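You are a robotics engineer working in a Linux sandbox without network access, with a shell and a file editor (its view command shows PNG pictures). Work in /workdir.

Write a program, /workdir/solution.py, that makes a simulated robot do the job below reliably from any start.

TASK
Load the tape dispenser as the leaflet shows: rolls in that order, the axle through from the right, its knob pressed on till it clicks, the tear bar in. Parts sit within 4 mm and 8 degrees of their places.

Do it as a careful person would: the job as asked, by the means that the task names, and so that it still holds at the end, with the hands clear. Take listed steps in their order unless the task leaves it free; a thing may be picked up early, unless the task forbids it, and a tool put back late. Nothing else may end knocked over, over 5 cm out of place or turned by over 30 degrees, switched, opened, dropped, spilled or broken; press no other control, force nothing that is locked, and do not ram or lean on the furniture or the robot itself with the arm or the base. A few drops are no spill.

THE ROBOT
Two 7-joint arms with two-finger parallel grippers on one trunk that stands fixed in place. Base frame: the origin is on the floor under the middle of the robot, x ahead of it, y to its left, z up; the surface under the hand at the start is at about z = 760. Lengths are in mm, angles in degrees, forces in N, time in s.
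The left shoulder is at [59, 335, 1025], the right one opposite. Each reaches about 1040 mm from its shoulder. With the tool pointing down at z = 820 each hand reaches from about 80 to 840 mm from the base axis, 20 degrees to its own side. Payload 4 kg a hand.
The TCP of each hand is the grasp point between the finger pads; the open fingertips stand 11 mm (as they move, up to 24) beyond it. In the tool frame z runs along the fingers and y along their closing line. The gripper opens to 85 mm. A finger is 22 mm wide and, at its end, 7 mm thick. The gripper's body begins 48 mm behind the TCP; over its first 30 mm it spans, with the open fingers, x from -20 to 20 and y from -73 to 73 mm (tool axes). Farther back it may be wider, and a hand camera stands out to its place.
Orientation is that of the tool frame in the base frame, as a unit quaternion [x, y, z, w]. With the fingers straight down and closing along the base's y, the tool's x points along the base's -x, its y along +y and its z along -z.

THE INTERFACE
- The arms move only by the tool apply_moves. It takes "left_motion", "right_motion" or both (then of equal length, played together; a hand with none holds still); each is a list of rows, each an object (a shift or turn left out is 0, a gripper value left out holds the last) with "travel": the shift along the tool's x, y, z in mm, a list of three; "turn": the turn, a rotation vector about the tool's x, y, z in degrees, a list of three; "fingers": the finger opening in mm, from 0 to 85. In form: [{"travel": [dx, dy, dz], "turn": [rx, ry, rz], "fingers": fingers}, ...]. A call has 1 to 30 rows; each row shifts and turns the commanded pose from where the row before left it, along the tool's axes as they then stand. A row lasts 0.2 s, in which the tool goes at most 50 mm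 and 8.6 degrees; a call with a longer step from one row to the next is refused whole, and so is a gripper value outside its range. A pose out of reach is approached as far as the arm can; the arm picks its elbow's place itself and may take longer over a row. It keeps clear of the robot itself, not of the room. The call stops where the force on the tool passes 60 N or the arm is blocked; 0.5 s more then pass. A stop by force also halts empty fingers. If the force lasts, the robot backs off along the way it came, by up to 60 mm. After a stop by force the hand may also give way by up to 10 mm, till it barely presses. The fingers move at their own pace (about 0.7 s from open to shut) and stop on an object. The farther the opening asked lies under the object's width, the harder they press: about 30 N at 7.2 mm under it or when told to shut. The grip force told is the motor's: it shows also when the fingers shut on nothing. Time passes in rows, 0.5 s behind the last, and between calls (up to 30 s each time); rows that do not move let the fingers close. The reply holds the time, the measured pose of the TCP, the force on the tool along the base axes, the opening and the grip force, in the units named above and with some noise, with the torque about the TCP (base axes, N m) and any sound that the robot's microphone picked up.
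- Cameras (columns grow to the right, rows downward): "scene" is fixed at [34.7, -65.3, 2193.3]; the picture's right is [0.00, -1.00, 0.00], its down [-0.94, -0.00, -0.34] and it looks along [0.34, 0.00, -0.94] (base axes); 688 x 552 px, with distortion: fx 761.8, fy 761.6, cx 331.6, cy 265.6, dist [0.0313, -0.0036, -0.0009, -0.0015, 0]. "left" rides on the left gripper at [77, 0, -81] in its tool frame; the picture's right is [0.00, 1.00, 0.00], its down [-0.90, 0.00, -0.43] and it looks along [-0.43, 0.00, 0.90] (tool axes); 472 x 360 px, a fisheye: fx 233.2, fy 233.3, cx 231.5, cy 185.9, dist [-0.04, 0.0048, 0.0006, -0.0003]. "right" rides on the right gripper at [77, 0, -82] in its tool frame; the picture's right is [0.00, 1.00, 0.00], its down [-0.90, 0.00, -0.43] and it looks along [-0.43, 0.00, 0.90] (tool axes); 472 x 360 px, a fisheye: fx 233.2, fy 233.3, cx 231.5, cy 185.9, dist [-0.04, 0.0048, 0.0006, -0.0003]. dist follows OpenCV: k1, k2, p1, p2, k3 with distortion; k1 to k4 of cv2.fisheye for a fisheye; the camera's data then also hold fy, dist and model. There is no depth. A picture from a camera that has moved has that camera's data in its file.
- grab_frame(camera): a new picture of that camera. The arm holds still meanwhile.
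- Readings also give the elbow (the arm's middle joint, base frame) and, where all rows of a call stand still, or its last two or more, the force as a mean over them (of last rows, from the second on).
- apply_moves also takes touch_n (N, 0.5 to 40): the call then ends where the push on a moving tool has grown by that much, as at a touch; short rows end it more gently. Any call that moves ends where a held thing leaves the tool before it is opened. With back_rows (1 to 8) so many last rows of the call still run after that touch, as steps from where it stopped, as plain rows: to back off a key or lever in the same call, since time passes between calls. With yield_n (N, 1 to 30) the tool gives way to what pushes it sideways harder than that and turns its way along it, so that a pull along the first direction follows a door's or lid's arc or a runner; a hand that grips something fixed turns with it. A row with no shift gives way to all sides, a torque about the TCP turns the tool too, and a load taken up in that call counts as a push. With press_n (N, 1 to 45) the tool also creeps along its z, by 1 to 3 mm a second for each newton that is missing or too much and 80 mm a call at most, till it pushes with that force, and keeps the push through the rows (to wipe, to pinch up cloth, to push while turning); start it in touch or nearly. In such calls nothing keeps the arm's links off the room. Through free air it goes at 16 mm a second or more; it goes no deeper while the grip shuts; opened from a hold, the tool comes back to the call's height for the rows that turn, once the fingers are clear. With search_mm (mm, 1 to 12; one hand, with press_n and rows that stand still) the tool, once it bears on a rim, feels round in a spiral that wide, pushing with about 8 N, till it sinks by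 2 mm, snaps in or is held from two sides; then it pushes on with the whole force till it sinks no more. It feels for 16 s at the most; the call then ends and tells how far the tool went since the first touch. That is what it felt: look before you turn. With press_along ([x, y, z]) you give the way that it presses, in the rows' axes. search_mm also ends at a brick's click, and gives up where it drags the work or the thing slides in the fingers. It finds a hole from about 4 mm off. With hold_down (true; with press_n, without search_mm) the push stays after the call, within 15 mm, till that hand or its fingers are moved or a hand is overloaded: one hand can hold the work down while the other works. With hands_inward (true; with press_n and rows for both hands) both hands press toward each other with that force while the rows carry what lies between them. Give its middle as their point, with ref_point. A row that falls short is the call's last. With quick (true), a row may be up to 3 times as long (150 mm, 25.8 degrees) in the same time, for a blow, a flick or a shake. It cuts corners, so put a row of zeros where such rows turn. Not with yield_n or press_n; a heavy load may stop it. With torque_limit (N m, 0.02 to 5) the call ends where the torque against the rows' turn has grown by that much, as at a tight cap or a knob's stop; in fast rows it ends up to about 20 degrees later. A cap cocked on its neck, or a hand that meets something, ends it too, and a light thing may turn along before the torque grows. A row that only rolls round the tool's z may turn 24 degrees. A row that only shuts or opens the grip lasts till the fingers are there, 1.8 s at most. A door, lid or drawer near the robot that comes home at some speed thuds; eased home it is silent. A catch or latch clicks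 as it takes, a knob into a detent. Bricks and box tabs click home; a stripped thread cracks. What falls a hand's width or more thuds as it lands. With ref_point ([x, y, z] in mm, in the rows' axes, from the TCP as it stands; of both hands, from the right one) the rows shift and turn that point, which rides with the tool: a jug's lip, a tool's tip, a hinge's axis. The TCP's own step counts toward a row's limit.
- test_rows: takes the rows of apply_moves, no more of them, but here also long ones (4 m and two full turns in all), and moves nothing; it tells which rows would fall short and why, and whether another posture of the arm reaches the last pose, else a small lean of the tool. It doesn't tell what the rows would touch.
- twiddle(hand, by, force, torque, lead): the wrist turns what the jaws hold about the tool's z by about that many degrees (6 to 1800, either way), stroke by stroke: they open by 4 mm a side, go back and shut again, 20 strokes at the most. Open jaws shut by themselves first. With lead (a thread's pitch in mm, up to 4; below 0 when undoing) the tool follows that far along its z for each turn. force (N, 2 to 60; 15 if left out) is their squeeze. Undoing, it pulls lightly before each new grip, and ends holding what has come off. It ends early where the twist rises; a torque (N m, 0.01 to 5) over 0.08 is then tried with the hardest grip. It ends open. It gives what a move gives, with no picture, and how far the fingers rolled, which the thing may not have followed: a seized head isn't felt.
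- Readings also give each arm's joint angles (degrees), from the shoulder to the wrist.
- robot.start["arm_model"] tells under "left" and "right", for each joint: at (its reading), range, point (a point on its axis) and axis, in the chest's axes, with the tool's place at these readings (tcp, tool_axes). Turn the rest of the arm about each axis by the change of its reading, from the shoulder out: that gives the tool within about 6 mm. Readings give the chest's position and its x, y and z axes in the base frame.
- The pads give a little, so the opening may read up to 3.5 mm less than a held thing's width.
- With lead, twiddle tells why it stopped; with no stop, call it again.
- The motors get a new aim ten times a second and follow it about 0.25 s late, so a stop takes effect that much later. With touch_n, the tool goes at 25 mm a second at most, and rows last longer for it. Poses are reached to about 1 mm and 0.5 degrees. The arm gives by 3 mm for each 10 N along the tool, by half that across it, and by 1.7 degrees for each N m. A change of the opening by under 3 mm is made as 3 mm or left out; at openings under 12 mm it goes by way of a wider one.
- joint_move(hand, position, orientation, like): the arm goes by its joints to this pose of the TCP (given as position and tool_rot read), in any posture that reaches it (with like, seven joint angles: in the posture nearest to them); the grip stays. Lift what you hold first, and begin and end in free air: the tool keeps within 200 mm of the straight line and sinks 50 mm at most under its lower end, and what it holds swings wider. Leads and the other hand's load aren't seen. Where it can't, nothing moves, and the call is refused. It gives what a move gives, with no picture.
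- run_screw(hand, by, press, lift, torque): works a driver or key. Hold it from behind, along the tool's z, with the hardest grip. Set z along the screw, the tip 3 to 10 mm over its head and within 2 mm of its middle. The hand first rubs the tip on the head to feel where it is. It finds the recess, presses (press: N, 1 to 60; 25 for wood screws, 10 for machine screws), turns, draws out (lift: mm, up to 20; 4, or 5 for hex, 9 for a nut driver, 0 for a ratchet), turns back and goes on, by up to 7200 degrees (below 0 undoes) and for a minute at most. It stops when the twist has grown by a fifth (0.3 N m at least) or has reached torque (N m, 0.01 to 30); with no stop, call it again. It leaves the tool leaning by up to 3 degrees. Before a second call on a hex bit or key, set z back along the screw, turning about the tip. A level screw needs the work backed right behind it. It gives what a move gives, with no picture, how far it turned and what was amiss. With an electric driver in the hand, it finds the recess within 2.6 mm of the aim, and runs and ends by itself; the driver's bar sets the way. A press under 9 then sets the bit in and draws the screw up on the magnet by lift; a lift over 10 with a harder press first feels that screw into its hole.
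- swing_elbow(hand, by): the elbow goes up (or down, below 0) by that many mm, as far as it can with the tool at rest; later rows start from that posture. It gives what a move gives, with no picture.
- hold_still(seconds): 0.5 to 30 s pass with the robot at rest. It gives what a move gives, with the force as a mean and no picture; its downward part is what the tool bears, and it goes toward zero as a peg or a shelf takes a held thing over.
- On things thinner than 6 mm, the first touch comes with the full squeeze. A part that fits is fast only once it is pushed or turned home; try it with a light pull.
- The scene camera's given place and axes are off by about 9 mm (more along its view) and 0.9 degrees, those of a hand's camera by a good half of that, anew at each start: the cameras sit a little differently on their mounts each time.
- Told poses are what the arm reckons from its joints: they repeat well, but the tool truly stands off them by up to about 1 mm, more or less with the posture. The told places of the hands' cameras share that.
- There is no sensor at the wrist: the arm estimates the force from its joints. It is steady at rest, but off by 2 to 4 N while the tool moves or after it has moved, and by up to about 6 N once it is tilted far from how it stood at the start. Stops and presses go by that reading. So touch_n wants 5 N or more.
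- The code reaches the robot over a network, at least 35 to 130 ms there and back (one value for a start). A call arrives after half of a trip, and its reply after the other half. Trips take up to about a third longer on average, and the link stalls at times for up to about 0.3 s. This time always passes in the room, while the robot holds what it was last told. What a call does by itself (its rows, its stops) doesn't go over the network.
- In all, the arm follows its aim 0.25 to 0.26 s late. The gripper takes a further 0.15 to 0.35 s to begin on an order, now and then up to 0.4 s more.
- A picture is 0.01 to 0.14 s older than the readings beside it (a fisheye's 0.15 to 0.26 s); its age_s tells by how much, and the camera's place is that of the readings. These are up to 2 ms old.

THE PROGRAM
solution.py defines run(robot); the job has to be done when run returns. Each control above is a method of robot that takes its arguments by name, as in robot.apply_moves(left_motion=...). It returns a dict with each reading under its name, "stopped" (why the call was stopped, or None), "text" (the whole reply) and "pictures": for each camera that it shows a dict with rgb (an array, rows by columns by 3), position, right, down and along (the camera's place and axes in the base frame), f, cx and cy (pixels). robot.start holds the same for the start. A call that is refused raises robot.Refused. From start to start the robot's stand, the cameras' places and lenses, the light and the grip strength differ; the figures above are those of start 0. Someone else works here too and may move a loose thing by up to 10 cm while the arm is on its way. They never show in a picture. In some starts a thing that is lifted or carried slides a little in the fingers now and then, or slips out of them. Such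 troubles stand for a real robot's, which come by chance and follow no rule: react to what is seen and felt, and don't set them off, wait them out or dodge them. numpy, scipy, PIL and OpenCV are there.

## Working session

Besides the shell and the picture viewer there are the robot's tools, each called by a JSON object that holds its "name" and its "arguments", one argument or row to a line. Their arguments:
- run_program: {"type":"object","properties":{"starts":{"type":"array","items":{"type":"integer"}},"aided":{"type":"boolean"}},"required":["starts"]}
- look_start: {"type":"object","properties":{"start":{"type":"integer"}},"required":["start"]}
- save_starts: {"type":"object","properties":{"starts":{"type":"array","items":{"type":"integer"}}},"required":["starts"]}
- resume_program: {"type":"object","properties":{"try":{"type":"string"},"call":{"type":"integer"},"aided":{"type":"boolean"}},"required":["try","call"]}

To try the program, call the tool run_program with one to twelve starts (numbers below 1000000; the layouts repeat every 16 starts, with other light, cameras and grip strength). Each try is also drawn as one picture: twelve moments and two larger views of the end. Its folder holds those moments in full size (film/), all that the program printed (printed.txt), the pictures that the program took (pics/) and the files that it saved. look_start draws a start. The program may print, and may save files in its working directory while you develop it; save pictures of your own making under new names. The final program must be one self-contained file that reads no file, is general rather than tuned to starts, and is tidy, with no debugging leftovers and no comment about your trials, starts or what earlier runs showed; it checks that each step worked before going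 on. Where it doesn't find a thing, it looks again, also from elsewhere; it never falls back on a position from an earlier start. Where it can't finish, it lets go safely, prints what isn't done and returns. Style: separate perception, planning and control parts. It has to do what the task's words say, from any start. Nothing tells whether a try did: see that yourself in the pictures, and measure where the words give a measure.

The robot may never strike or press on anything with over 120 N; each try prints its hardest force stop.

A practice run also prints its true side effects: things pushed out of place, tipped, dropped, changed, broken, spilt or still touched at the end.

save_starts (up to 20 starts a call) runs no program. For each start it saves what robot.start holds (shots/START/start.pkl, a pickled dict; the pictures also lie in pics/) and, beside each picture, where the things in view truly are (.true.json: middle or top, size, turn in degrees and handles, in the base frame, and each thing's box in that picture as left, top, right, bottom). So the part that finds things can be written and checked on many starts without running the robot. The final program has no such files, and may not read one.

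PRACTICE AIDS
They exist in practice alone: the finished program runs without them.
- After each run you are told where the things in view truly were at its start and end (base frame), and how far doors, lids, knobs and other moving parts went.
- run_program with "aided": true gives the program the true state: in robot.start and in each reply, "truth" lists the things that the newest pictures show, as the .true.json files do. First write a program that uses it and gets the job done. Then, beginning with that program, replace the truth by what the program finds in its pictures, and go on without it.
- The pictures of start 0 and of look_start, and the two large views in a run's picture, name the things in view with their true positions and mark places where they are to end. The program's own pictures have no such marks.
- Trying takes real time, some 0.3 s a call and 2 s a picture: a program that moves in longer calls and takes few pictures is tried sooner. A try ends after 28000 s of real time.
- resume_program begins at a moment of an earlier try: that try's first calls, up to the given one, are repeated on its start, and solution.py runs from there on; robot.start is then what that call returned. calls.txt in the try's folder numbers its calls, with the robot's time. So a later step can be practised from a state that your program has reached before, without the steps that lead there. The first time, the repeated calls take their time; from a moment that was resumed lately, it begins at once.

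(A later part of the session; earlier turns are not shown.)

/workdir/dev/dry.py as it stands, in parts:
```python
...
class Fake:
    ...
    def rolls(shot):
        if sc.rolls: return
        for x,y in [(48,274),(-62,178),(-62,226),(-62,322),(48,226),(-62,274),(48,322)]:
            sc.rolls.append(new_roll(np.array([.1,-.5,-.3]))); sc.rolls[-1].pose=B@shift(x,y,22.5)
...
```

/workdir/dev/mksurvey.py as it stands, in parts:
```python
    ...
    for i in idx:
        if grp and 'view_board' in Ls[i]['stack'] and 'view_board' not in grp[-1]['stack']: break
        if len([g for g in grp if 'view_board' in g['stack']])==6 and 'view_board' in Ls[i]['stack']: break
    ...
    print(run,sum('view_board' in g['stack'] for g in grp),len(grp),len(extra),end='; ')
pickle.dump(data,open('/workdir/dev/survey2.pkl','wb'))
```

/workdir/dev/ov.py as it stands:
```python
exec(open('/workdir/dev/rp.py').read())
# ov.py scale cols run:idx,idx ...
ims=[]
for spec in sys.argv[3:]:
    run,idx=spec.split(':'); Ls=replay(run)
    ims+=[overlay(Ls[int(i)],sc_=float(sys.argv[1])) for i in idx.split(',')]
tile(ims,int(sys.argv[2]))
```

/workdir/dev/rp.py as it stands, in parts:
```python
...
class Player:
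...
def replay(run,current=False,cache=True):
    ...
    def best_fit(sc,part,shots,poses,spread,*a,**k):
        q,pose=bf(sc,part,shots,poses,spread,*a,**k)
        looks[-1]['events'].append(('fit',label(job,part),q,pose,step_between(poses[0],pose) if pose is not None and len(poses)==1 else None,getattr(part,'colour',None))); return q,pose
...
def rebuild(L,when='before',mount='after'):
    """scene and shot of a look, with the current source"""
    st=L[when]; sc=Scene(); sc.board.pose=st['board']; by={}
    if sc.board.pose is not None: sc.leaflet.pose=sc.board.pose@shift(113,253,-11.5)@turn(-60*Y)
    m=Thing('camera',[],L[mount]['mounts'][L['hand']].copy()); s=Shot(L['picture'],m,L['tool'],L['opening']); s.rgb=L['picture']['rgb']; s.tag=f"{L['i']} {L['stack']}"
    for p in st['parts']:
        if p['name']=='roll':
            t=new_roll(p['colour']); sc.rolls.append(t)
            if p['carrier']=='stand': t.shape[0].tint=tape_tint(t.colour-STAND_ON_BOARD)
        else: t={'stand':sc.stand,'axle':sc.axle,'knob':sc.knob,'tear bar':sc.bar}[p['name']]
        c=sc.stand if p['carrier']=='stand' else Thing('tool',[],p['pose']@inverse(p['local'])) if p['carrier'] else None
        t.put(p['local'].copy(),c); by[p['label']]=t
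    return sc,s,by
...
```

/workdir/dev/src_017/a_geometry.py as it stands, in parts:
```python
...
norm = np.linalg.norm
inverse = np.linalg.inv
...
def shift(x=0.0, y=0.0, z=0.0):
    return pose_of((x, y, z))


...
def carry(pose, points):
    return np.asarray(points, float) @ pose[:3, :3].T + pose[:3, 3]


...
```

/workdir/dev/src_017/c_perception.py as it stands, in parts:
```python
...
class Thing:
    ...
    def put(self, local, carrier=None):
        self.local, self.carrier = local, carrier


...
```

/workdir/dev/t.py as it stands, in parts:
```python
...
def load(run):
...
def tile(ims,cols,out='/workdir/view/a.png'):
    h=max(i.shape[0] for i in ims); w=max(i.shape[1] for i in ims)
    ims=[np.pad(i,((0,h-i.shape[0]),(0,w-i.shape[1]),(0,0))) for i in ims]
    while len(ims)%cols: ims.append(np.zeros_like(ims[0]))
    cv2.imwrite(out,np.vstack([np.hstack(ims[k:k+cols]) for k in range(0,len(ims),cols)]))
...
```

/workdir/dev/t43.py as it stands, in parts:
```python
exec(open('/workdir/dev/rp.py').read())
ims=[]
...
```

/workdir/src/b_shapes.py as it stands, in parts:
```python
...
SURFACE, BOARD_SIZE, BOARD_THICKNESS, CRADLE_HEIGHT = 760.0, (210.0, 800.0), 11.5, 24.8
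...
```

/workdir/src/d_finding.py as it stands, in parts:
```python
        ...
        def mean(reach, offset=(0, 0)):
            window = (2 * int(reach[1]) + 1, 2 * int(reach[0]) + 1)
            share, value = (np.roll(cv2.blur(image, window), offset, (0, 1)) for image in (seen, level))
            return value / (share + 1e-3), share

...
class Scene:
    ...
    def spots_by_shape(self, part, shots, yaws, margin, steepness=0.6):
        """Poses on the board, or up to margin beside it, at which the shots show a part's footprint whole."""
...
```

```bash
cd /workdir; cat > dev/t44.py <<'E'
exec(open('/workdir/dev/rp.py').read())
data=pickle.load(open('dev/survey2.pkl','rb'))
TRUE={'knob':(-61,120),'axle':(-62,-362),'tear bar':(-75,-20)}
k=int(sys.argv[1])
for run,grp,extra in data[k::2]:
    sc=None; shots=[]
    for L in grp:
        if 'view_board' in L['stack']:
            s0,s,by=rebuild(L); sc=sc or s0; shots.append(s)
    sc.rolls.clear()
    for p in (sc.knob,sc.axle,sc.bar): p.put(None)
    out=run[:3]+run[9:]+' '
    for part in (sc.bar,sc.axle,sc.knob):
        t=f=0; fp=None; tp=None
        width,length=part.footprint
        for s in shots:
            for spot in sc.spots_by_shape(part,[s],range(-12,13,4),width/2-17):
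                q,pose=sc.best_fit(part,[s],[spot],(10, 8 + length / 15, 0, 0, 0, 2 + 300 / length),max)
                if pose is None: continue
                l=carry(inverse(sc.board.pose),pose[:3,3])[:2]
                if norm(l-TRUE[part.name])<9:
                    if q>t: t,tp=q,pose
                elif q>f: f,fp=q,l.round()
        out+=f'| {part.name} {t:.2f} false {f:.2f} {fp} '
        if tp is not None: part.put(tp)
    print(out,flush=True)
E
(timeout 560 python3 dev/t44.py 0 > /tmp/o0 2>&1 & timeout 560 python3 dev/t44.py 1 > /tmp/o1 2>&1; wait); sort /tmp/o0 /tmp/o1
```

```text
01316 | tear bar 0.74 false 0.16 [-46. 237.] | axle 0.00 false 0.36 [-80. -29.] | knob 0.80 false 0.45 [-76. 326.] 
01317 | tear bar 0.75 false 0.26 [ 67. 355.] | axle 0.00 false 0.33 [-60. -31.] | knob 0.85 false 0.42 [-74. 328.] 
01318 | tear bar 0.79 false 0.24 [ 30. 289.] | axle 0.00 false 0.35 [-68. -28.] | knob 0.84 false 0.43 [-73. 329.] 
01319 | tear bar 0.57 false 0.20 [-47. 256.] | axle 0.00 false 0.39 [-59. -80.] | knob 0.81 false 0.38 [-75. 317.] 
01320 | tear bar 0.77 false 0.18 [-40. 236.] | axle 0.00 false 0.36 [-57. -31.] | knob 0.85 false 0.47 [-52. 324.] 
01321 | tear bar 0.77 false 0.12 [-41. 245.] | axle 0.00 false 0.31 [-65. -29.] | knob 0.76 false 0.42 [-53. 327.] 
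01322 | tear bar 0.76 false 0.20 [ 67. 310.] | axle 0.00 false 0.40 [-63. -81.] | knob 0.81 false 0.44 [-75. 327.] 
01323 | tear bar 0.83 false 0.25 [ 69. 348.] | axle 0.00 false 0.40 [-65. -80.] | knob 0.82 false 0.45 [-74. 327.] 
01324 | tear bar 0.79 false 0.21 [ 66. 354.] | axle 0.00 false 0.36 [-61. 129.] | knob 0.83 false 0.44 [-75. 327.] 
01325 | tear bar 0.64 false 0.00 None | axle 0.00 false 0.37 [-67. -33.] | knob 0.85 false 0.46 [-78. 322.] 
01326 | tear bar 0.76 false 0.49 [-72.  -9.] | axle 0.00 false 0.34 [-57. -85.] | knob 0.82 false 0.45 [-73. 329.] 
01327 | tear bar 0.80 false 0.13 [-40. 238.] | axle 0.00 false 0.37 [-64. -29.] | knob 0.83 false 0.47 [-71. 328.] 
0170 | tear bar 0.82 false 0.18 [ 71. 354.] | axle 0.00 false 0.35 [-59. 130.] | knob 0.78 false 0.43 [-73. 329.] 
0171 | tear bar 0.75 false 0.00 None | axle 0.00 false 0.37 [-67. -29.] | knob 0.86 false 0.45 [-75. 327.] 
0172 | tear bar 0.79 false 0.21 [-48. 260.] | axle 0.00 false 0.39 [-68. -28.] | knob 0.82 false 0.47 [-75. 329.] 
0173 | tear bar 0.74 false 0.19 [-46. 200.] | axle 0.00 false 0.33 [-91. 165.] | knob 0.82 false 0.41 [-73. 328.] 
0174 | tear bar 0.67 false 0.14 [-43. 240.] | axle 0.00 false 0.35 [-59. 131.] | knob 0.80 false 0.46 [-77. 328.] 
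0175 | tear bar 0.80 false 0.21 [ 31. 291.] | axle 0.00 false 0.39 [-67. -27.] | knob 0.81 false 0.48 [-53. 327.] 
0176 | tear bar 0.76 false 0.13 [-44. 202.] | axle 0.00 false 0.34 [-58. 131.] | knob 0.82 false 0.43 [-70. 328.] 
0177 | tear bar 0.75 false 0.28 [ 66. 352.] | axle 0.00 false 0.35 [-63. -79.] | knob 0.80 false 0.40 [-75. 329.] 
01810 | tear bar 0.72 false 0.20 [ 69. 353.] | axle 0.00 false 0.37 [-68. -28.] | knob 0.80 false 0.40 [-53. 339.] 
01811 | tear bar 0.69 false 0.32 [-70.  45.] | axle 0.00 false 0.34 [-60. -78.] | knob 0.85 false 0.40 [-68. 328.] 
01812 | tear bar 0.81 false 0.15 [-41. 240.] | axle 0.00 false 0.39 [-63. -79.] | knob 0.84 false 0.47 [-72. 328.] 
01813 | tear bar 0.67 false 0.49 [-74.  -7.] | axle 0.00 false 0.38 [-67. -28.] | knob 0.82 false 0.41 [-75. 328.] 
01814 | tear bar 0.74 false 0.15 [-42. 240.] | axle 0.00 false 0.35 [-58. 131.] | knob 0.76 false 0.41 [-51. 327.] 
01815 | tear bar 0.82 false 0.12 [-42. 237.] | axle 0.00 false 0.36 [-68. -28.] | knob 0.80 false 0.44 [-73. 327.] 
0188 | tear bar 0.81 false 0.20 [ 67. 346.] | axle 0.00 false 0.40 [-64. -80.] | knob 0.77 false 0.45 [-72. 327.] 
0189 | tear bar 0.74 false 0.11 [-44. 244.] | axle 0.00 false 0.36 [-60. 136.] | knob 0.80 false 0.43 [-74. 333.] 
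01928 | tear bar 0.81 false 0.66 [-75. -30.] | axle 0.57 false 0.34 [ -61. -377.] | knob 0.77 false 0.40 [-55. 328.] 
01929 | tear bar 0.69 false 0.70 [-74. -42.] | axle 0.61 false 0.32 [ -85. -125.] | knob 0.73 false 0.42 [-71. 327.] 
01930 | tear bar 0.79 false 0.63 [-75.  -9.] | axle 0.71 false 0.35 [-53. 173.] | knob 0.84 false 0.43 [-70. 328.] 
01931 | tear bar 0.72 false 0.18 [-45. 202.] | axle 0.62 false 0.34 [-63. 134.] | knob 0.77 false 0.45 [-54. 329.] 
01932 | tear bar 0.79 false 0.16 [ 69. 291.] | axle 0.64 false 0.37 [-65. -30.] | knob 0.84 false 0.42 [-54. 328.] 
01933 | tear bar 0.85 false 0.70 [-76. -40.] | axle 0.63 false 0.39 [-63. -80.] | knob 0.76 false 0.38 [-73. 326.] 
01934 | tear bar 0.78 false 0.23 [ -63. -127.] | axle 0.61 false 0.34 [-59. 129.] | knob 0.79 false 0.47 [-69. 326.] 
01935 | tear bar 0.83 false 0.72 [-75. -37.] | axle 0.62 false 0.34 [-77. -30.] | knob 0.80 false 0.40 [-54. 324.] 
01937 | tear bar 0.72 false 0.76 [-73. -41.] | axle 0.58 false 0.35 [-75. -32.] | knob 0.86 false 0.44 [-74. 326.] 
01938 | tear bar 0.72 false 0.70 [-74. -41.] | axle 0.65 false 0.33 [-60. 132.] | knob 0.79 false 0.40 [-72. 329.] 
```

```bash
cd /workdir; cat > dev/t45.py <<'E'
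exec(open('/workdir/dev/rp.py').read())
data=pickle.load(open('dev/survey2.pkl','rb'))
res={}
for run,grp,extra in data:
    if not run.startswith('019'): continue
    for L in grp[4:6]:
        sc,s,by=rebuild(L)
        for tint in ((9,0,-9),(10,1,-8),(11,2,-8),(13,0,-10),(12,0,-12),(8,2,-5)):
            for pr in sc.axle.shape: pr.tint=tint
            q,pose=sc.best_fit(sc.axle,[s],[sc.board.pose@shift(-62,-362,CRADLE_HEIGHT)],(5,5,0,0,0,2))
            f=max(sc.best_fit(sc.axle,[s],[sc.board.pose@shift(-62,y,CRADLE_HEIGHT)],(10,3,0,0,0,3))[0] for y in (-377,-345,-300))
            res.setdefault(tint,[]).append((q,f,*carry(inverse(sc.board.pose),pose[:3,3])[:2]))
for t,v in res.items():
    v=np.array(v); print(t,np.percentile(v[:,0],[0,10,50]),np.percentile(v[:,1],[50,90,100]),v[:,2:].mean(0),v[:,2:].std(0))
E
timeout 500 python3 dev/t45.py; sed -n '/tear bar: /,$p' runs/019_start38/trace.txt | head -14 | cut -c1-420;  grep -B3 "grooves" runs/019_start38/trace.txt | cut -c1-400
```

```text
(9, 0, -9) [0.46 0.56 0.61] [0.4  0.57 0.63] [ -61.38 -363.12] [2.12 1.65]
(10, 1, -8) [0.54 0.56 0.62] [0.46 0.56 0.69] [ -61.79 -362.67] [2.06 1.88]
(11, 2, -8) [0.43 0.44 0.59] [0.45 0.55 0.72] [ -61.8  -363.11] [2.08 2.24]
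(13, 0, -10) [0.61 0.62 0.67] [0.49 0.58 0.71] [ -61.79 -362.65] [2.07 1.79]
(12, 0, -12) [0.52 0.62 0.67] [0.46 0.59 0.69] [ -61.39 -363.1 ] [2.13 1.64]
(8, 2, -5) [0.35 0.4  0.49] [0.43 0.63 0.64] [ -61.79 -363.  ] [2.08 2.57]
48 #167 304s l look_at_held<hover<insert_bar | tear bar 0.62 [-0.0, 0.1, -0.1] | stand 0.60 [-0.2, 0.4, -0.0] | #168 7 stopped in row 5 (left hand): the force on the tool changed  l:d[0.6, -0.2, 17.9] F[0, -1, 0] | #169 8 stopped in row 2 (left hand): it sank and bears again, or is l:d[0.1, 1.6, -12.0] F[0, -1, 0] | "the tear bar: the tear bar does not go into its grooves"
49 #171 310s l look_at_held<hover<insert_bar | tear bar 0.55 [0.1, -40.9, 0.3] | stand 0.63 [-0.1, 0.2, 0.0]
50 #173 312s l look_at_held<hover<insert_bar | tear bar 0.56 [0.0, 0.6, 0.0] | stand 0.61 [-0.1, -0.6, 0.0] | #174 7 stopped in row 6 (left hand): the force on the tool changed  l:d[1.0, 0.1, 7.3] F[0, -2, -1] | #175 8  l:d[-7.2, 6.0, -9.9] F[-6, -10, 10]
51 #177 333s l astray<confirm<insert_bar | stand 0.44 [5.0, -0.0, -4.6] | tear bar 0.23 [6.7, -6.3, 2.6] | #180 left  
52 #182 341s l view_stand<astray<confirm<insert_bar | stand 0.25 [-2.2, 1.5, 0.5] | "the tear bar: the stand is not where it was"
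53 #185 349s r view_board<recover | stand 0.00  | stand 0.22 [554, -119, 772]
54 #187 352s r view_board<recover | stand 0.00  | stand 0.27 [600, -31, 772]
55 #190 359s l view_board<recover | stand 0.00  | stand 0.27 [571, -106, 772]
56 #193 366s r view_board<recover | stand 0.00  | stand 0.18 [553, -158, 772]
57 #196 371s l view_board<recover | stand 0.00  | stand 0.15 [4.6, -1.3, -3.1]
58 #199 376s r view_board<recover | stand 0.00  | stand 0.01 [3.1, -9.3, -0.9]
59 #201 379s r view_board<recover | stand 0.00  | stand 0.13 [-6.3, 7.7, -2.9]
60 #203 381s r view_board<recover | stand 0.00  | stand 0.23 [618, -12, 772]
61 #206 389s l view_board<recover | stand 0.00  | stand 0.17 [-16.6, -0.8, -0.3]
45 #158 293s l aim_at<pick<fetch<insert_bar | tear bar 0.76 [-0.9, 19.2, 0.3]
46 #160 295s l aim_at<pick<fetch<insert_bar | tear bar 0.74 [0.2, 0.4, 0.2] | #162 8  l:d[-0.6, -0.2, -0.4] F[0, 1, 1]
47 #165 302s l look_at_held<hover<insert_bar | tear bar 0.63 [0.1, 39.7, 0.3] | stand 0.64 [-1.0, -0.6, -0.2]
48 #167 304s l look_at_held<hover<insert_bar | tear bar 0.62 [-0.0, 0.1, -0.1] | stand 0.60 [-0.2, 0.4, -0.0] | #168 7 stopped in row 5 (left hand): the force on the tool changed  l:d[0.6, -0.2, 17.9] F[0, -1, 0] | #169 8 stopped in row 2 (left hand): it sank and bears again, or is l:d[0.1, 1.6, -12.0] F[0, -1, 0] | "the tear bar: the tear bar does not go into its grooves"
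```

```bash
cd /workdir; python3 dev/ov.py 1.3 3 019_start38:46,47,49,50,51,53
```

```text
(no output)
```

View /workdir/view/a.png

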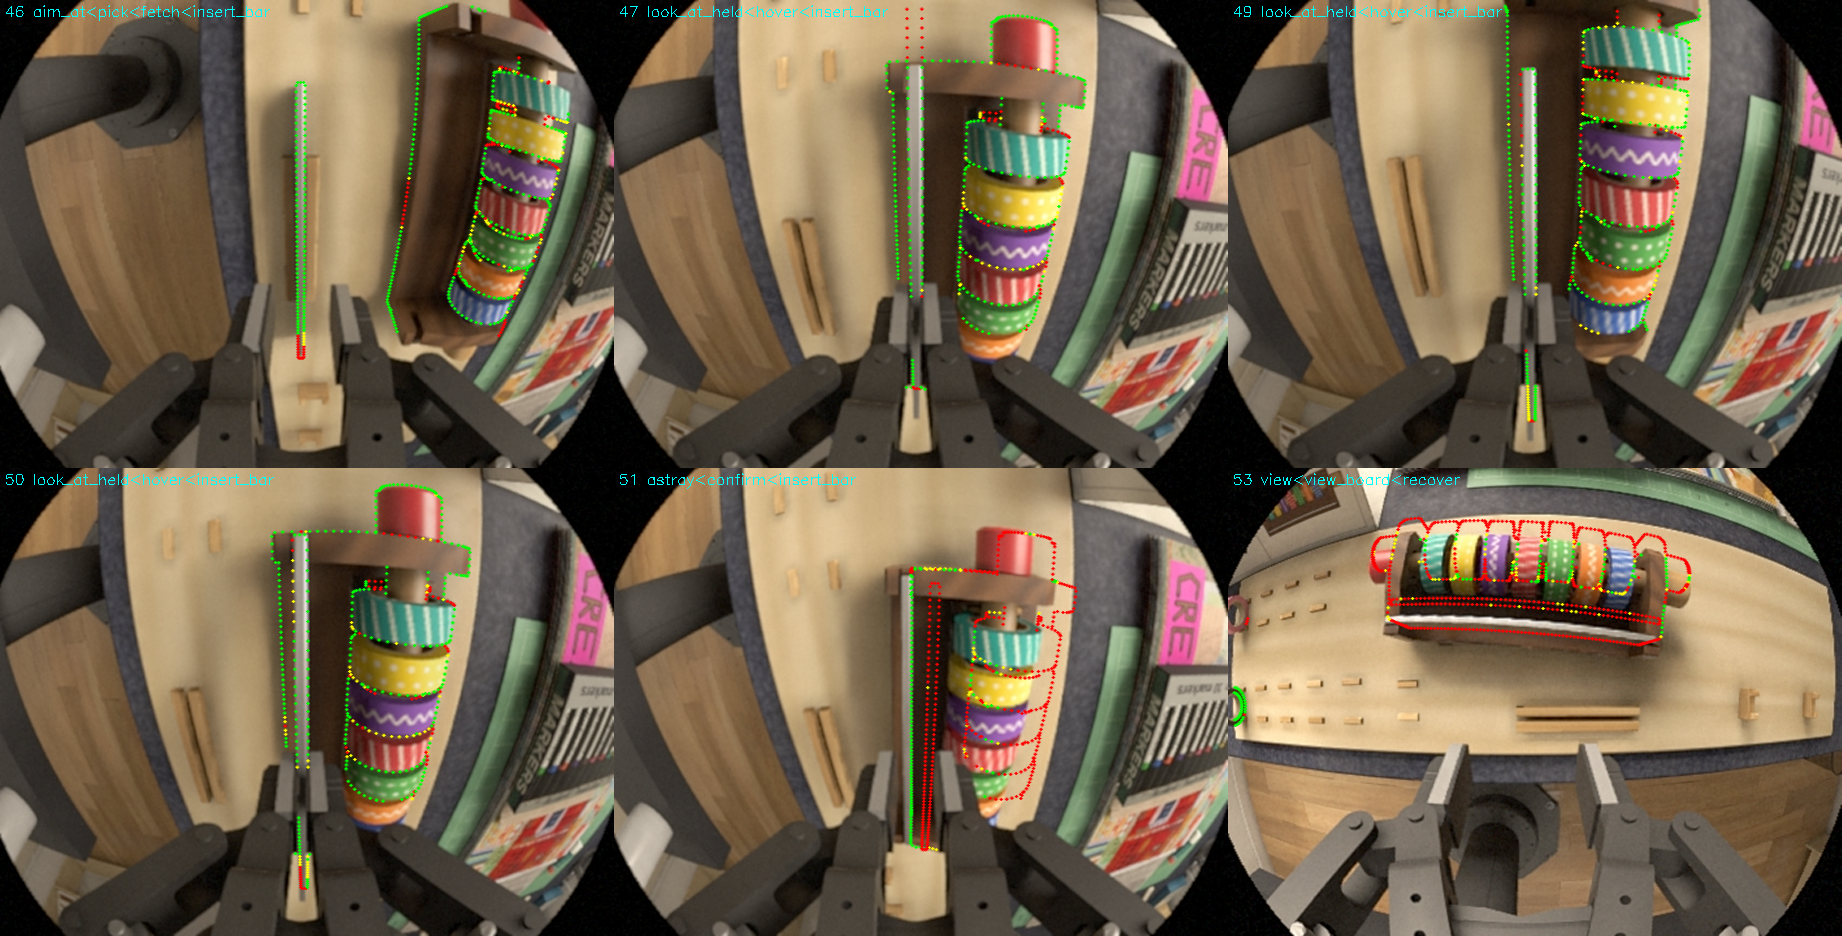

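```bash
cd /workdir; sed -n '/insert_axle/,$p' runs/019_start30/trace.txt | sed -n '12,44p' | cut -c1-230
```

```text
46 #140 298s r view_board<recover<pick<fetch<thread_axle<insert_axle | axle 0.39 [952, -460, 774] | axle 0.38 [935, -438, 796]
47 #143 312s l view_board<recover<pick<fetch<thread_axle<insert_axle | axle 0.39 [853, 318, 774] | axle 0.36 [841, 279, 808]
48 #146 323s r view_board<recover<pick<fetch<thread_axle<insert_axle | axle 0.43 [943, -256, 774] | axle 0.37 [926, -251, 796]
49 #149 336s l view_board<recover<pick<fetch<thread_axle<insert_axle | axle 0.37 [866, 328, 774] | axle 0.38 [848, 239, 785]
50 #152 350s r view_board<recover<pick<fetch<thread_axle<insert_axle | axle 0.38 [913, -267, 774] | axle 0.39 [910, -271, 796]
51 #154 360s r examine<recover<pick<fetch<thread_axle<insert_axle | 
52 #156 364s r examine<recover<pick<fetch<thread_axle<insert_axle | axle 0.31 [-0.3, 8.7, 0.0, 0.9, 0.0, -0.7] | axle 0.35 [614, -354, 797] | "the axle: the axle is not found"
53 #158 367s r view_board<recover<pick<fetch<thread_axle<insert_axle | axle 0.39 [537, -7, 774] | axle 0.45 [544, -33, 796]
54 #160 374s r view_board<recover<pick<fetch<thread_axle<insert_axle | axle 0.26 [521, -151, 774] | axle 0.27 [523, -154, 785]
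55 #162 382s r view_board<recover<pick<fetch<thread_axle<insert_axle | axle 0.20 [577, -39, 774] | axle 0.18 [619, -423, 796]
56 #165 394s l view_board<recover<pick<fetch<thread_axle<insert_axle | axle 0.40 [837, 31, 774] | axle 0.43 [820, 31, 808]
57 #168 408s r view_board<recover<pick<fetch<thread_axle<insert_axle | axle 0.37 [612, -351, 785] | axle 0.37 [612, -351, 785]
58 #171 419s l view_board<recover<pick<fetch<thread_axle<insert_axle | axle 0.31 [863, 303, 774] | axle 0.31 [853, 295, 785]
59 #174 430s r view_board<recover<pick<fetch<thread_axle<insert_axle | axle 0.41 [612, -349, 785] | axle 0.46 [613, -358, 796]
60 #176 439s r view_board<recover<pick<fetch<thread_axle<insert_axle | axle 0.00  | axle 0.00 
61 #178 445s r view_board<recover<pick<fetch<thread_axle<insert_axle | axle 0.00  | axle 0.00 
62 #180 451s r view_board<recover<pick<fetch<thread_axle<insert_axle | axle 0.40 [951, -460, 774] | axle 0.38 [935, -438, 796]
63 #183 463s l view_board<recover<pick<fetch<thread_axle<insert_axle | axle 0.38 [859, 317, 774] | axle 0.36 [819, 206, 808]
64 #186 475s r view_board<recover<pick<fetch<thread_axle<insert_axle | axle 0.42 [943, -256, 774] | axle 0.37 [935, -261, 785]
65 #189 488s l view_board<recover<pick<fetch<thread_axle<insert_axle | axle 0.35 [824, 82, 774] | axle 0.45 [814, 86, 808]
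66 #192 502s r view_board<recover<pick<fetch<thread_axle<insert_axle | axle 0.41 [888, -467, 774] | axle 0.39 [873, -468, 796]
67 #194 511s r examine<recover<pick<fetch<thread_axle<insert_axle | 
68 #196 514s r examine<recover<pick<fetch<thread_axle<insert_axle | axle 0.34 [-0.7, 2.2, -0.0, -0.4, 0.0, -1.0] | axle 0.40 [612, -365, 785]
69 #198 518s r aim_at<pick<fetch<thread_axle<insert_axle | axle 0.46 [-0.7, 2.0, 0.4] | #200 8  r:d[-0.2, -0.2, -0.1] F[1, 1, 1] | #202  stopped in row 4 (right hand): the held thing left the tool; r:d[-107.1, -48.6, 19.7] F[0, -1
70 #204 527s r view_board<recover<pick<fetch<thread_axle<insert_axle | axle 0.46 [559, -521, 774] | axle 0.40 [604, -347, 785]
71 #206 535s r view_board<recover<pick<fetch<thread_axle<insert_axle | axle 0.47 [555, -532, 774] | axle 0.54 [557, -535, 785]
72 #208 545s r view_board<recover<pick<fetch<thread_axle<insert_axle | axle 0.23 [623, -294, 786] | axle 0.24 [623, -295, 785]
73 #210 554s r view_board<recover<pick<fetch<thread_axle<insert_axle | axle 0.34 [600, -363, 785] | axle 0.36 [602, -361, 796]
74 #213 568s l view_board<recover<pick<fetch<thread_axle<insert_axle | axle 0.27 [538, 59, 774] | axle 0.31 [539, -6, 785]
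75 #215 575s l view_board<recover<pick<fetch<thread_axle<insert_axle | axle 0.28 [536, 190, 774] | axle 0.32 [547, 160, 808]
76 #218 587s r view_board<recover<pick<fetch<thread_axle<insert_axle | axle 0.40 [949, -306, 774] | axle 0.38 [939, -314, 785]
77 #220 596s r view_board<recover<pick<fetch<thread_axle<insert_axle | axle 0.41 [943, -258, 774] | axle 0.45 [935, -259, 785]
78 #222 605s r view_board<recover<pick<fetch<thread_axle<insert_axle | axle 0.37 [924, -281, 774] | axle 0.37 [904, -280, 785]
```

```bash
cd /workdir; grep -n "insert_bar" runs/019_start30/trace.txt | head -5 | cut -c1-200; python3 - <<'E'
exec(open('/workdir/dev/rp.py').read())
Ls=replay('019_start30')
idx=[L['i'] for L in Ls if 'insert_bar' in L['stack']][:4]
ims=[cv2.resize(Ls[i]['picture']['rgb'][:,:,::-1],None,fx=2,fy=2,interpolation=cv2.INTER_CUBIC) for i in idx]
tile(ims,2)
E
```

```text
100:99 #291 772s r aim_at<pick<fetch<insert_bar | tear bar 0.24 [-3.6, 63.2, -0.8] | "the tear bar: the tear bar is not where it was"
101:100 #293 775s r view_board<recover<pick<fetch<insert_bar | tear bar 0.00  | tear bar 0.41 [558, -355, 783]
102:101 #295 780s r view_board<recover<pick<fetch<insert_bar | tear bar 0.00  | tear bar 0.38 [557, -179, 783]
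103:102 #297 786s r view_board<recover<pick<fetch<insert_bar | tear bar 0.00  | tear bar 0.27 [559, -171, 783]
104:103 #300 795s l view_board<recover<pick<fetch<insert_bar | tear bar 0.00  | tear bar 0.31 [557, -218, 783]
```

View /workdir/view/a.png

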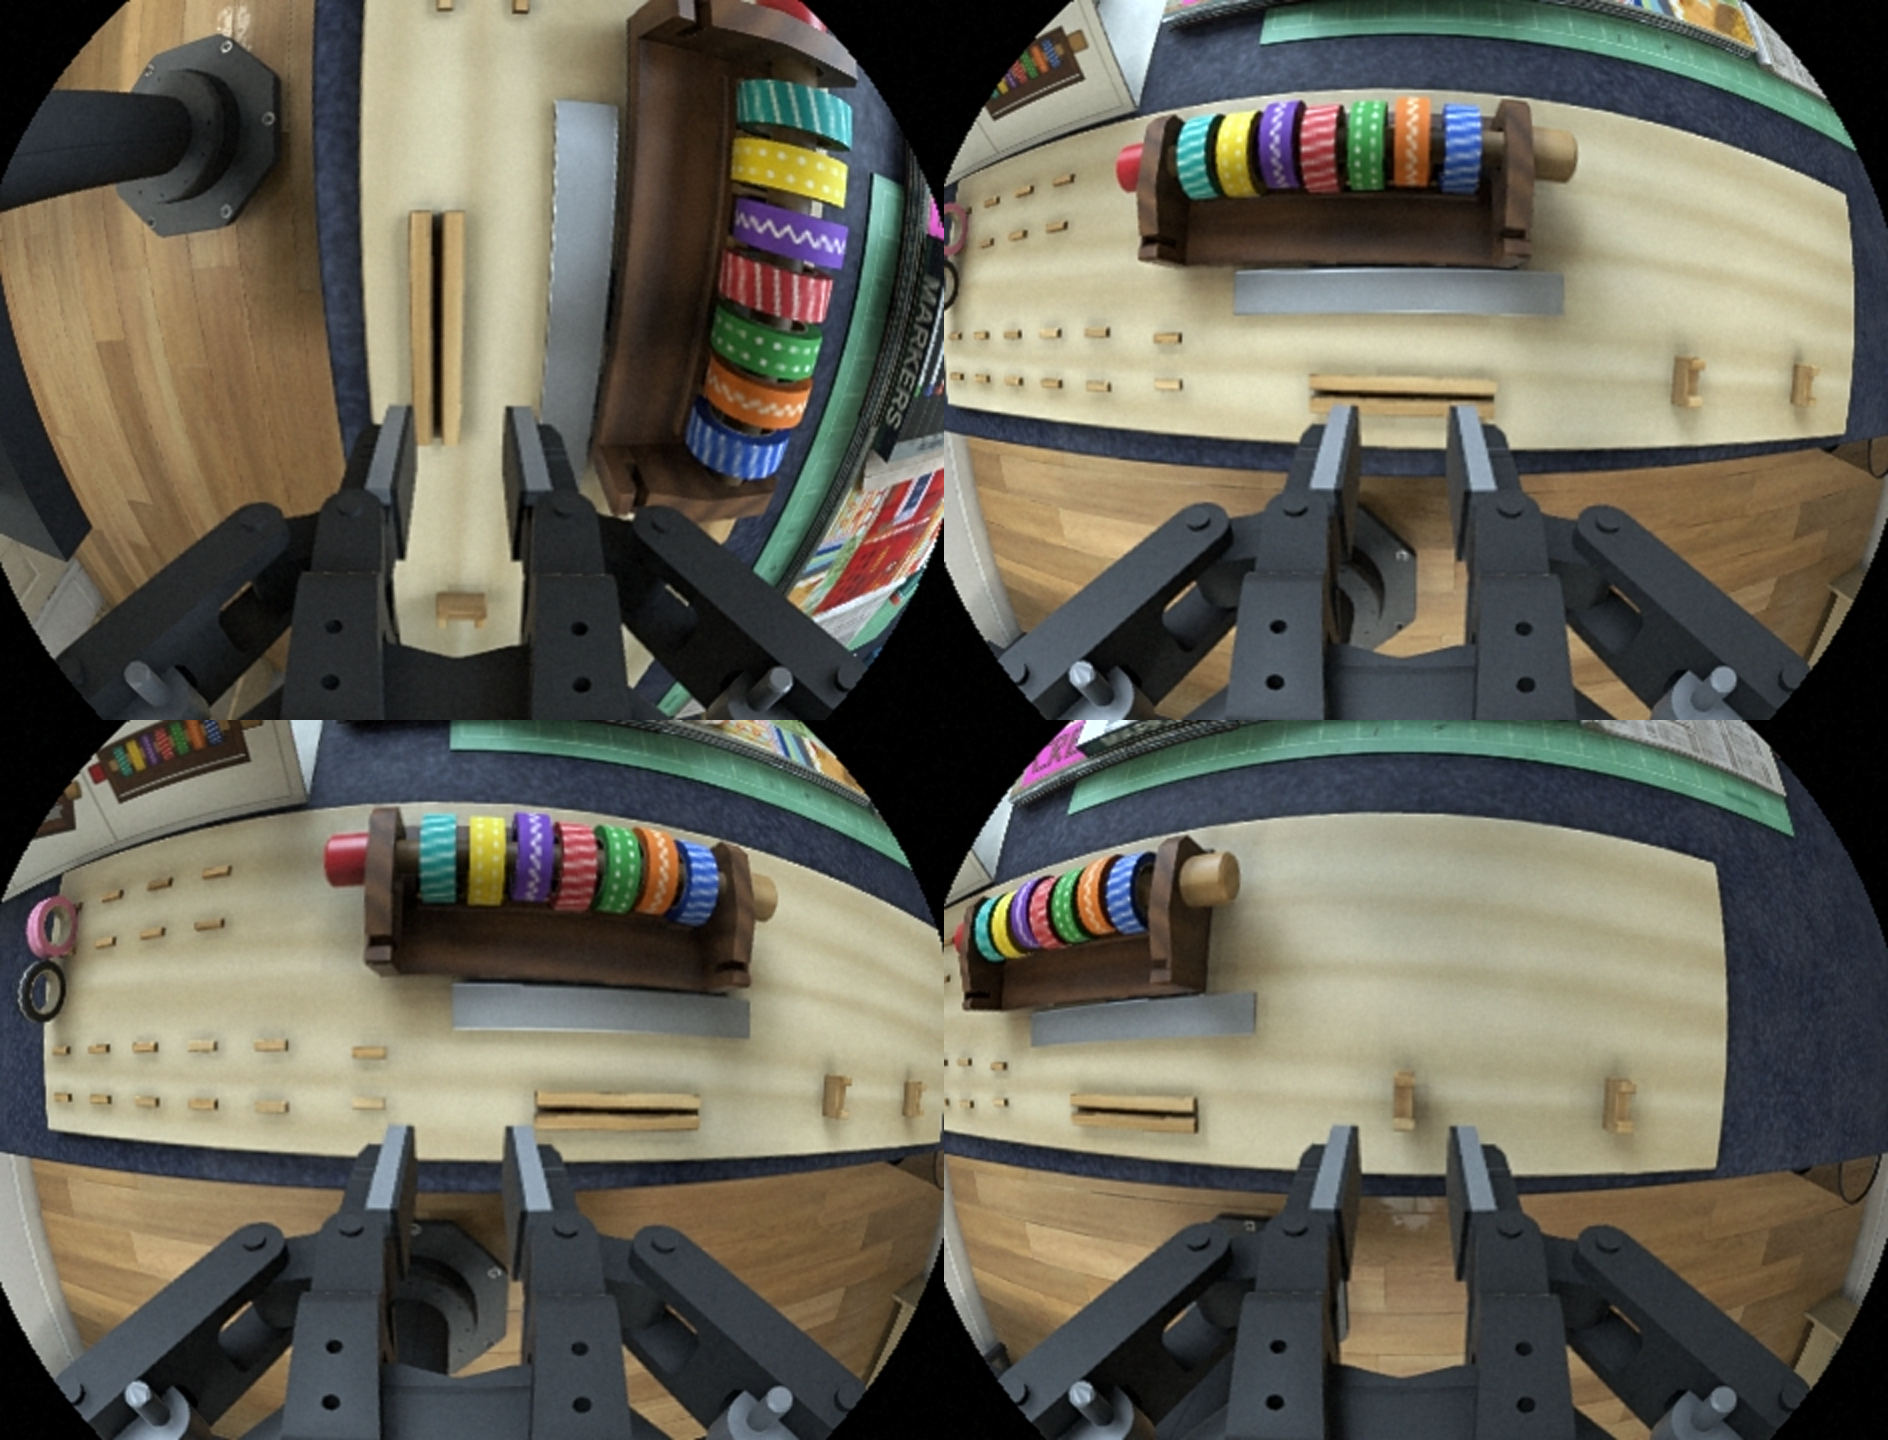

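```bash
cd /workdir; for r in runs/012_* runs/013_*; do echo -n "$(basename $r): "; cat $r/printed.txt | cut -c1-75 | uniq | head -4 | tr '\n' ';'; echo; done; cat dev/drop.py; grep -h -A6 "left the tool" runs/019_start35/trace.txt | cut -c1-260; grep -h -B0 -A5 "knob is not where" runs/019_start35/trace.txt | cut -c1-200
```

```text
012_start1: the knob: the fingers missed the axle;the knob: the knob does not click;the knob: the knob is not seen in the fingers;Not done: the knob, the tear bar, the final check;
012_start10: finding the parts and reading the leaflet: a part or the order of the rolls;Not done: finding the parts and reading the leaflet, roll 1, roll 2, roll 3;
012_start14: finding the parts and reading the leaflet: a part or the order of the rolls;roll 4: the roll is not seen in the fingers;the knob: the knob does not click;the knob: the knob is not seen in the fingers;
012_start2: finding the parts and reading the leaflet: a part or the order of the rolls;Not done: finding the parts and reading the leaflet, roll 1, roll 2, roll 3;
012_start4: finding the parts and reading the leaflet: a part or the order of the rolls;roll 3: the roll was not found;Not done: roll 3, roll 4, roll 5, roll 6, roll 7, the axle, the knob, the t;
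012_start9: finding the parts and reading the leaflet: a part or the order of the rolls;roll 6: the roll is not seen in the fingers;Not done: roll 6, roll 7, the axle, the knob, the tear bar, the final check;
013_start16: The dispenser is loaded.;
013_start17: the axle: the stand is not seen beside the axle;Not done: the axle, the knob, the tear bar, the final check;
013_start18: The dispenser is loaded.;
013_start19: the axle: the stand is not seen beside the axle;Not done: the axle, the knob, the tear bar, the final check;
013_start20: The dispenser is loaded.;
013_start21: The dispenser is loaded.;
013_start22: The dispenser is loaded.;
013_start23: The dispenser is loaded.;
013_start24: roll 5: stopped in row 5 (right hand): the held thing left the tool; the co;roll 5: the roll is not found;Not done: roll 5, roll 6, roll 7, the axle, the knob, the tear bar, the fin;
013_start25: The dispenser is loaded.;
013_start26: The dispenser is loaded.;
013_start27: the tear bar: the tear bar does not go into its grooves;The dispenser is loaded.;


# ---- development: forced drops ----
CHANCES = {'roll': 0.4, 'axle': 0.5, 'knob': 0.6, 'tear bar': 0.0}
_Job, _move = Job, Rig.move


class Job(_Job):
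    def __init__(self, robot):
        super().__init__(robot)
        self.rng = np.random.default_rng(int(abs(self.left.mount.place.sum() * 1e4)) % 100000)
        self.tested, self.rig.drop = set(), None

    def pick(self, part, places):
        super().pick(part, places)
        if part not in self.tested and self.rng.random() < CHANCES[part.name]:
            self.rig.drop = part, self.rng.random()
        self.tested.add(part)


def move(rig, **options):
    if not getattr(rig, 'drop', None) or not rig.drop[0].carrier.rows:
        return _move(rig, **options)
    (part, share), rig.drop = rig.drop, None
    arm = part.carrier
    k = int(share * max(len(arm.rows) - 2, 1))
    arm.rows = [dict(row) for row in arm.rows[:k + 3]] + [STILL] * 4 + [{'fingers': arm.grip.squeeze}]
    arm.rows[k]['fingers'] = 70
    _move(rig)
    rig.resume()
    return f'DROPPED at row {k}'


Rig.move = move
49 #171 317s r aim_at<pick<fetch<insert_bar | tear bar 0.86 [-0.6, 0.2, -0.1] | #173 8  r:d[-0.2, -0.2, -0.5] F[1, -1, 2] | #175  stopped in row 4 (right hand): the held thing left the tool; r:d[-53.6, -31.8, 30.0] F[1, 0, 1] | "ng left the tool; the commanded
50 #177 326s r view_board<recover<pick<fetch<insert_bar | tear bar 0.00  | tear bar 0.78 [501, -200, 784]
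51 #179 333s r aim_at<pick<fetch<insert_bar | tear bar 0.86 [0.2, -0.0, 0.1] | #181 8  r:d[-0.4, -0.6, -0.3] F[0, 0, 1]
52 #184 340s r look_at_held<hover<insert_bar | tear bar 0.84 [0.3, 0.5, 0.1] | stand 0.69 [-0.7, -0.7, -0.3]
53 #186 341s r look_at_held<hover<insert_bar | tear bar 0.83 [0.0, -0.1, -0.0] | stand 0.71 [0.3, 0.0, -0.0]
54 #188 343s r look_at_held<hover<insert_bar | tear bar 0.83 [0.0, -0.1, 0.0] | stand 0.69 [-0.5, 0.0, 0.0] | #189 7  r:d[0.1, -0.7, 0.6] F[1, -1, 2]
55 #191 347s r astray<confirm<insert_bar | stand 0.72 [0.1, 0.1, -0.0] | tear bar 0.91 [-0.0, -0.5, 0.0]
39 #136 254s l aim_at<pick<fetch<press_knob | knob 0.02 [2.4, 4.1, 0.4] | "the knob: the knob is not where it was"
40 #139 261s r view_board<recover<pick<fetch<press_knob | knob 0.80 [514, 21, 784] | knob 0.81 [513, 21, 783]
41 #142 270s l examine<recover<pick<fetch<press_knob | 
42 #144 273s l examine<recover<pick<fetch<press_knob | knob 0.76 [-0.1, -0.7, 1.3, 1.1, 0.0, -0.5] | knob 0.76 [513, 20, 785]
43 #146 276s l aim_at<pick<fetch<press_knob | knob 0.81 [-0.2, -0.2, -0.3] | #148 8  l:d[0.0, 0.1, -0.5] F[-2, 0, 0]
44 #151 284s l look_at_held<hover<press_knob | stand 0.76 [0.0, -0.2, 0.2]
```

```bash
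cd /workdir; python3 - <<'E'
exec(open('/workdir/dev/rp.py').read())
Ls=replay('019_start30'); L2=replay('019_start38'); L3=replay('019_start35')
z=lambda im,x0,x1,y0,y1,f=6: cv2.resize(im['picture']['rgb'][y0:y1,x0:x1,::-1],None,fx=f,fy=f,interpolation=cv2.INTER_CUBIC)
tile([z(Ls[99],262,322,40,200),z(L2[47],205,265,40,200),z(L2[46],205,265,50,210),z(L3[52],205,265,40,200),z(L3[55],205,265,60,220)],5)
E
```

```text
(no output)
```

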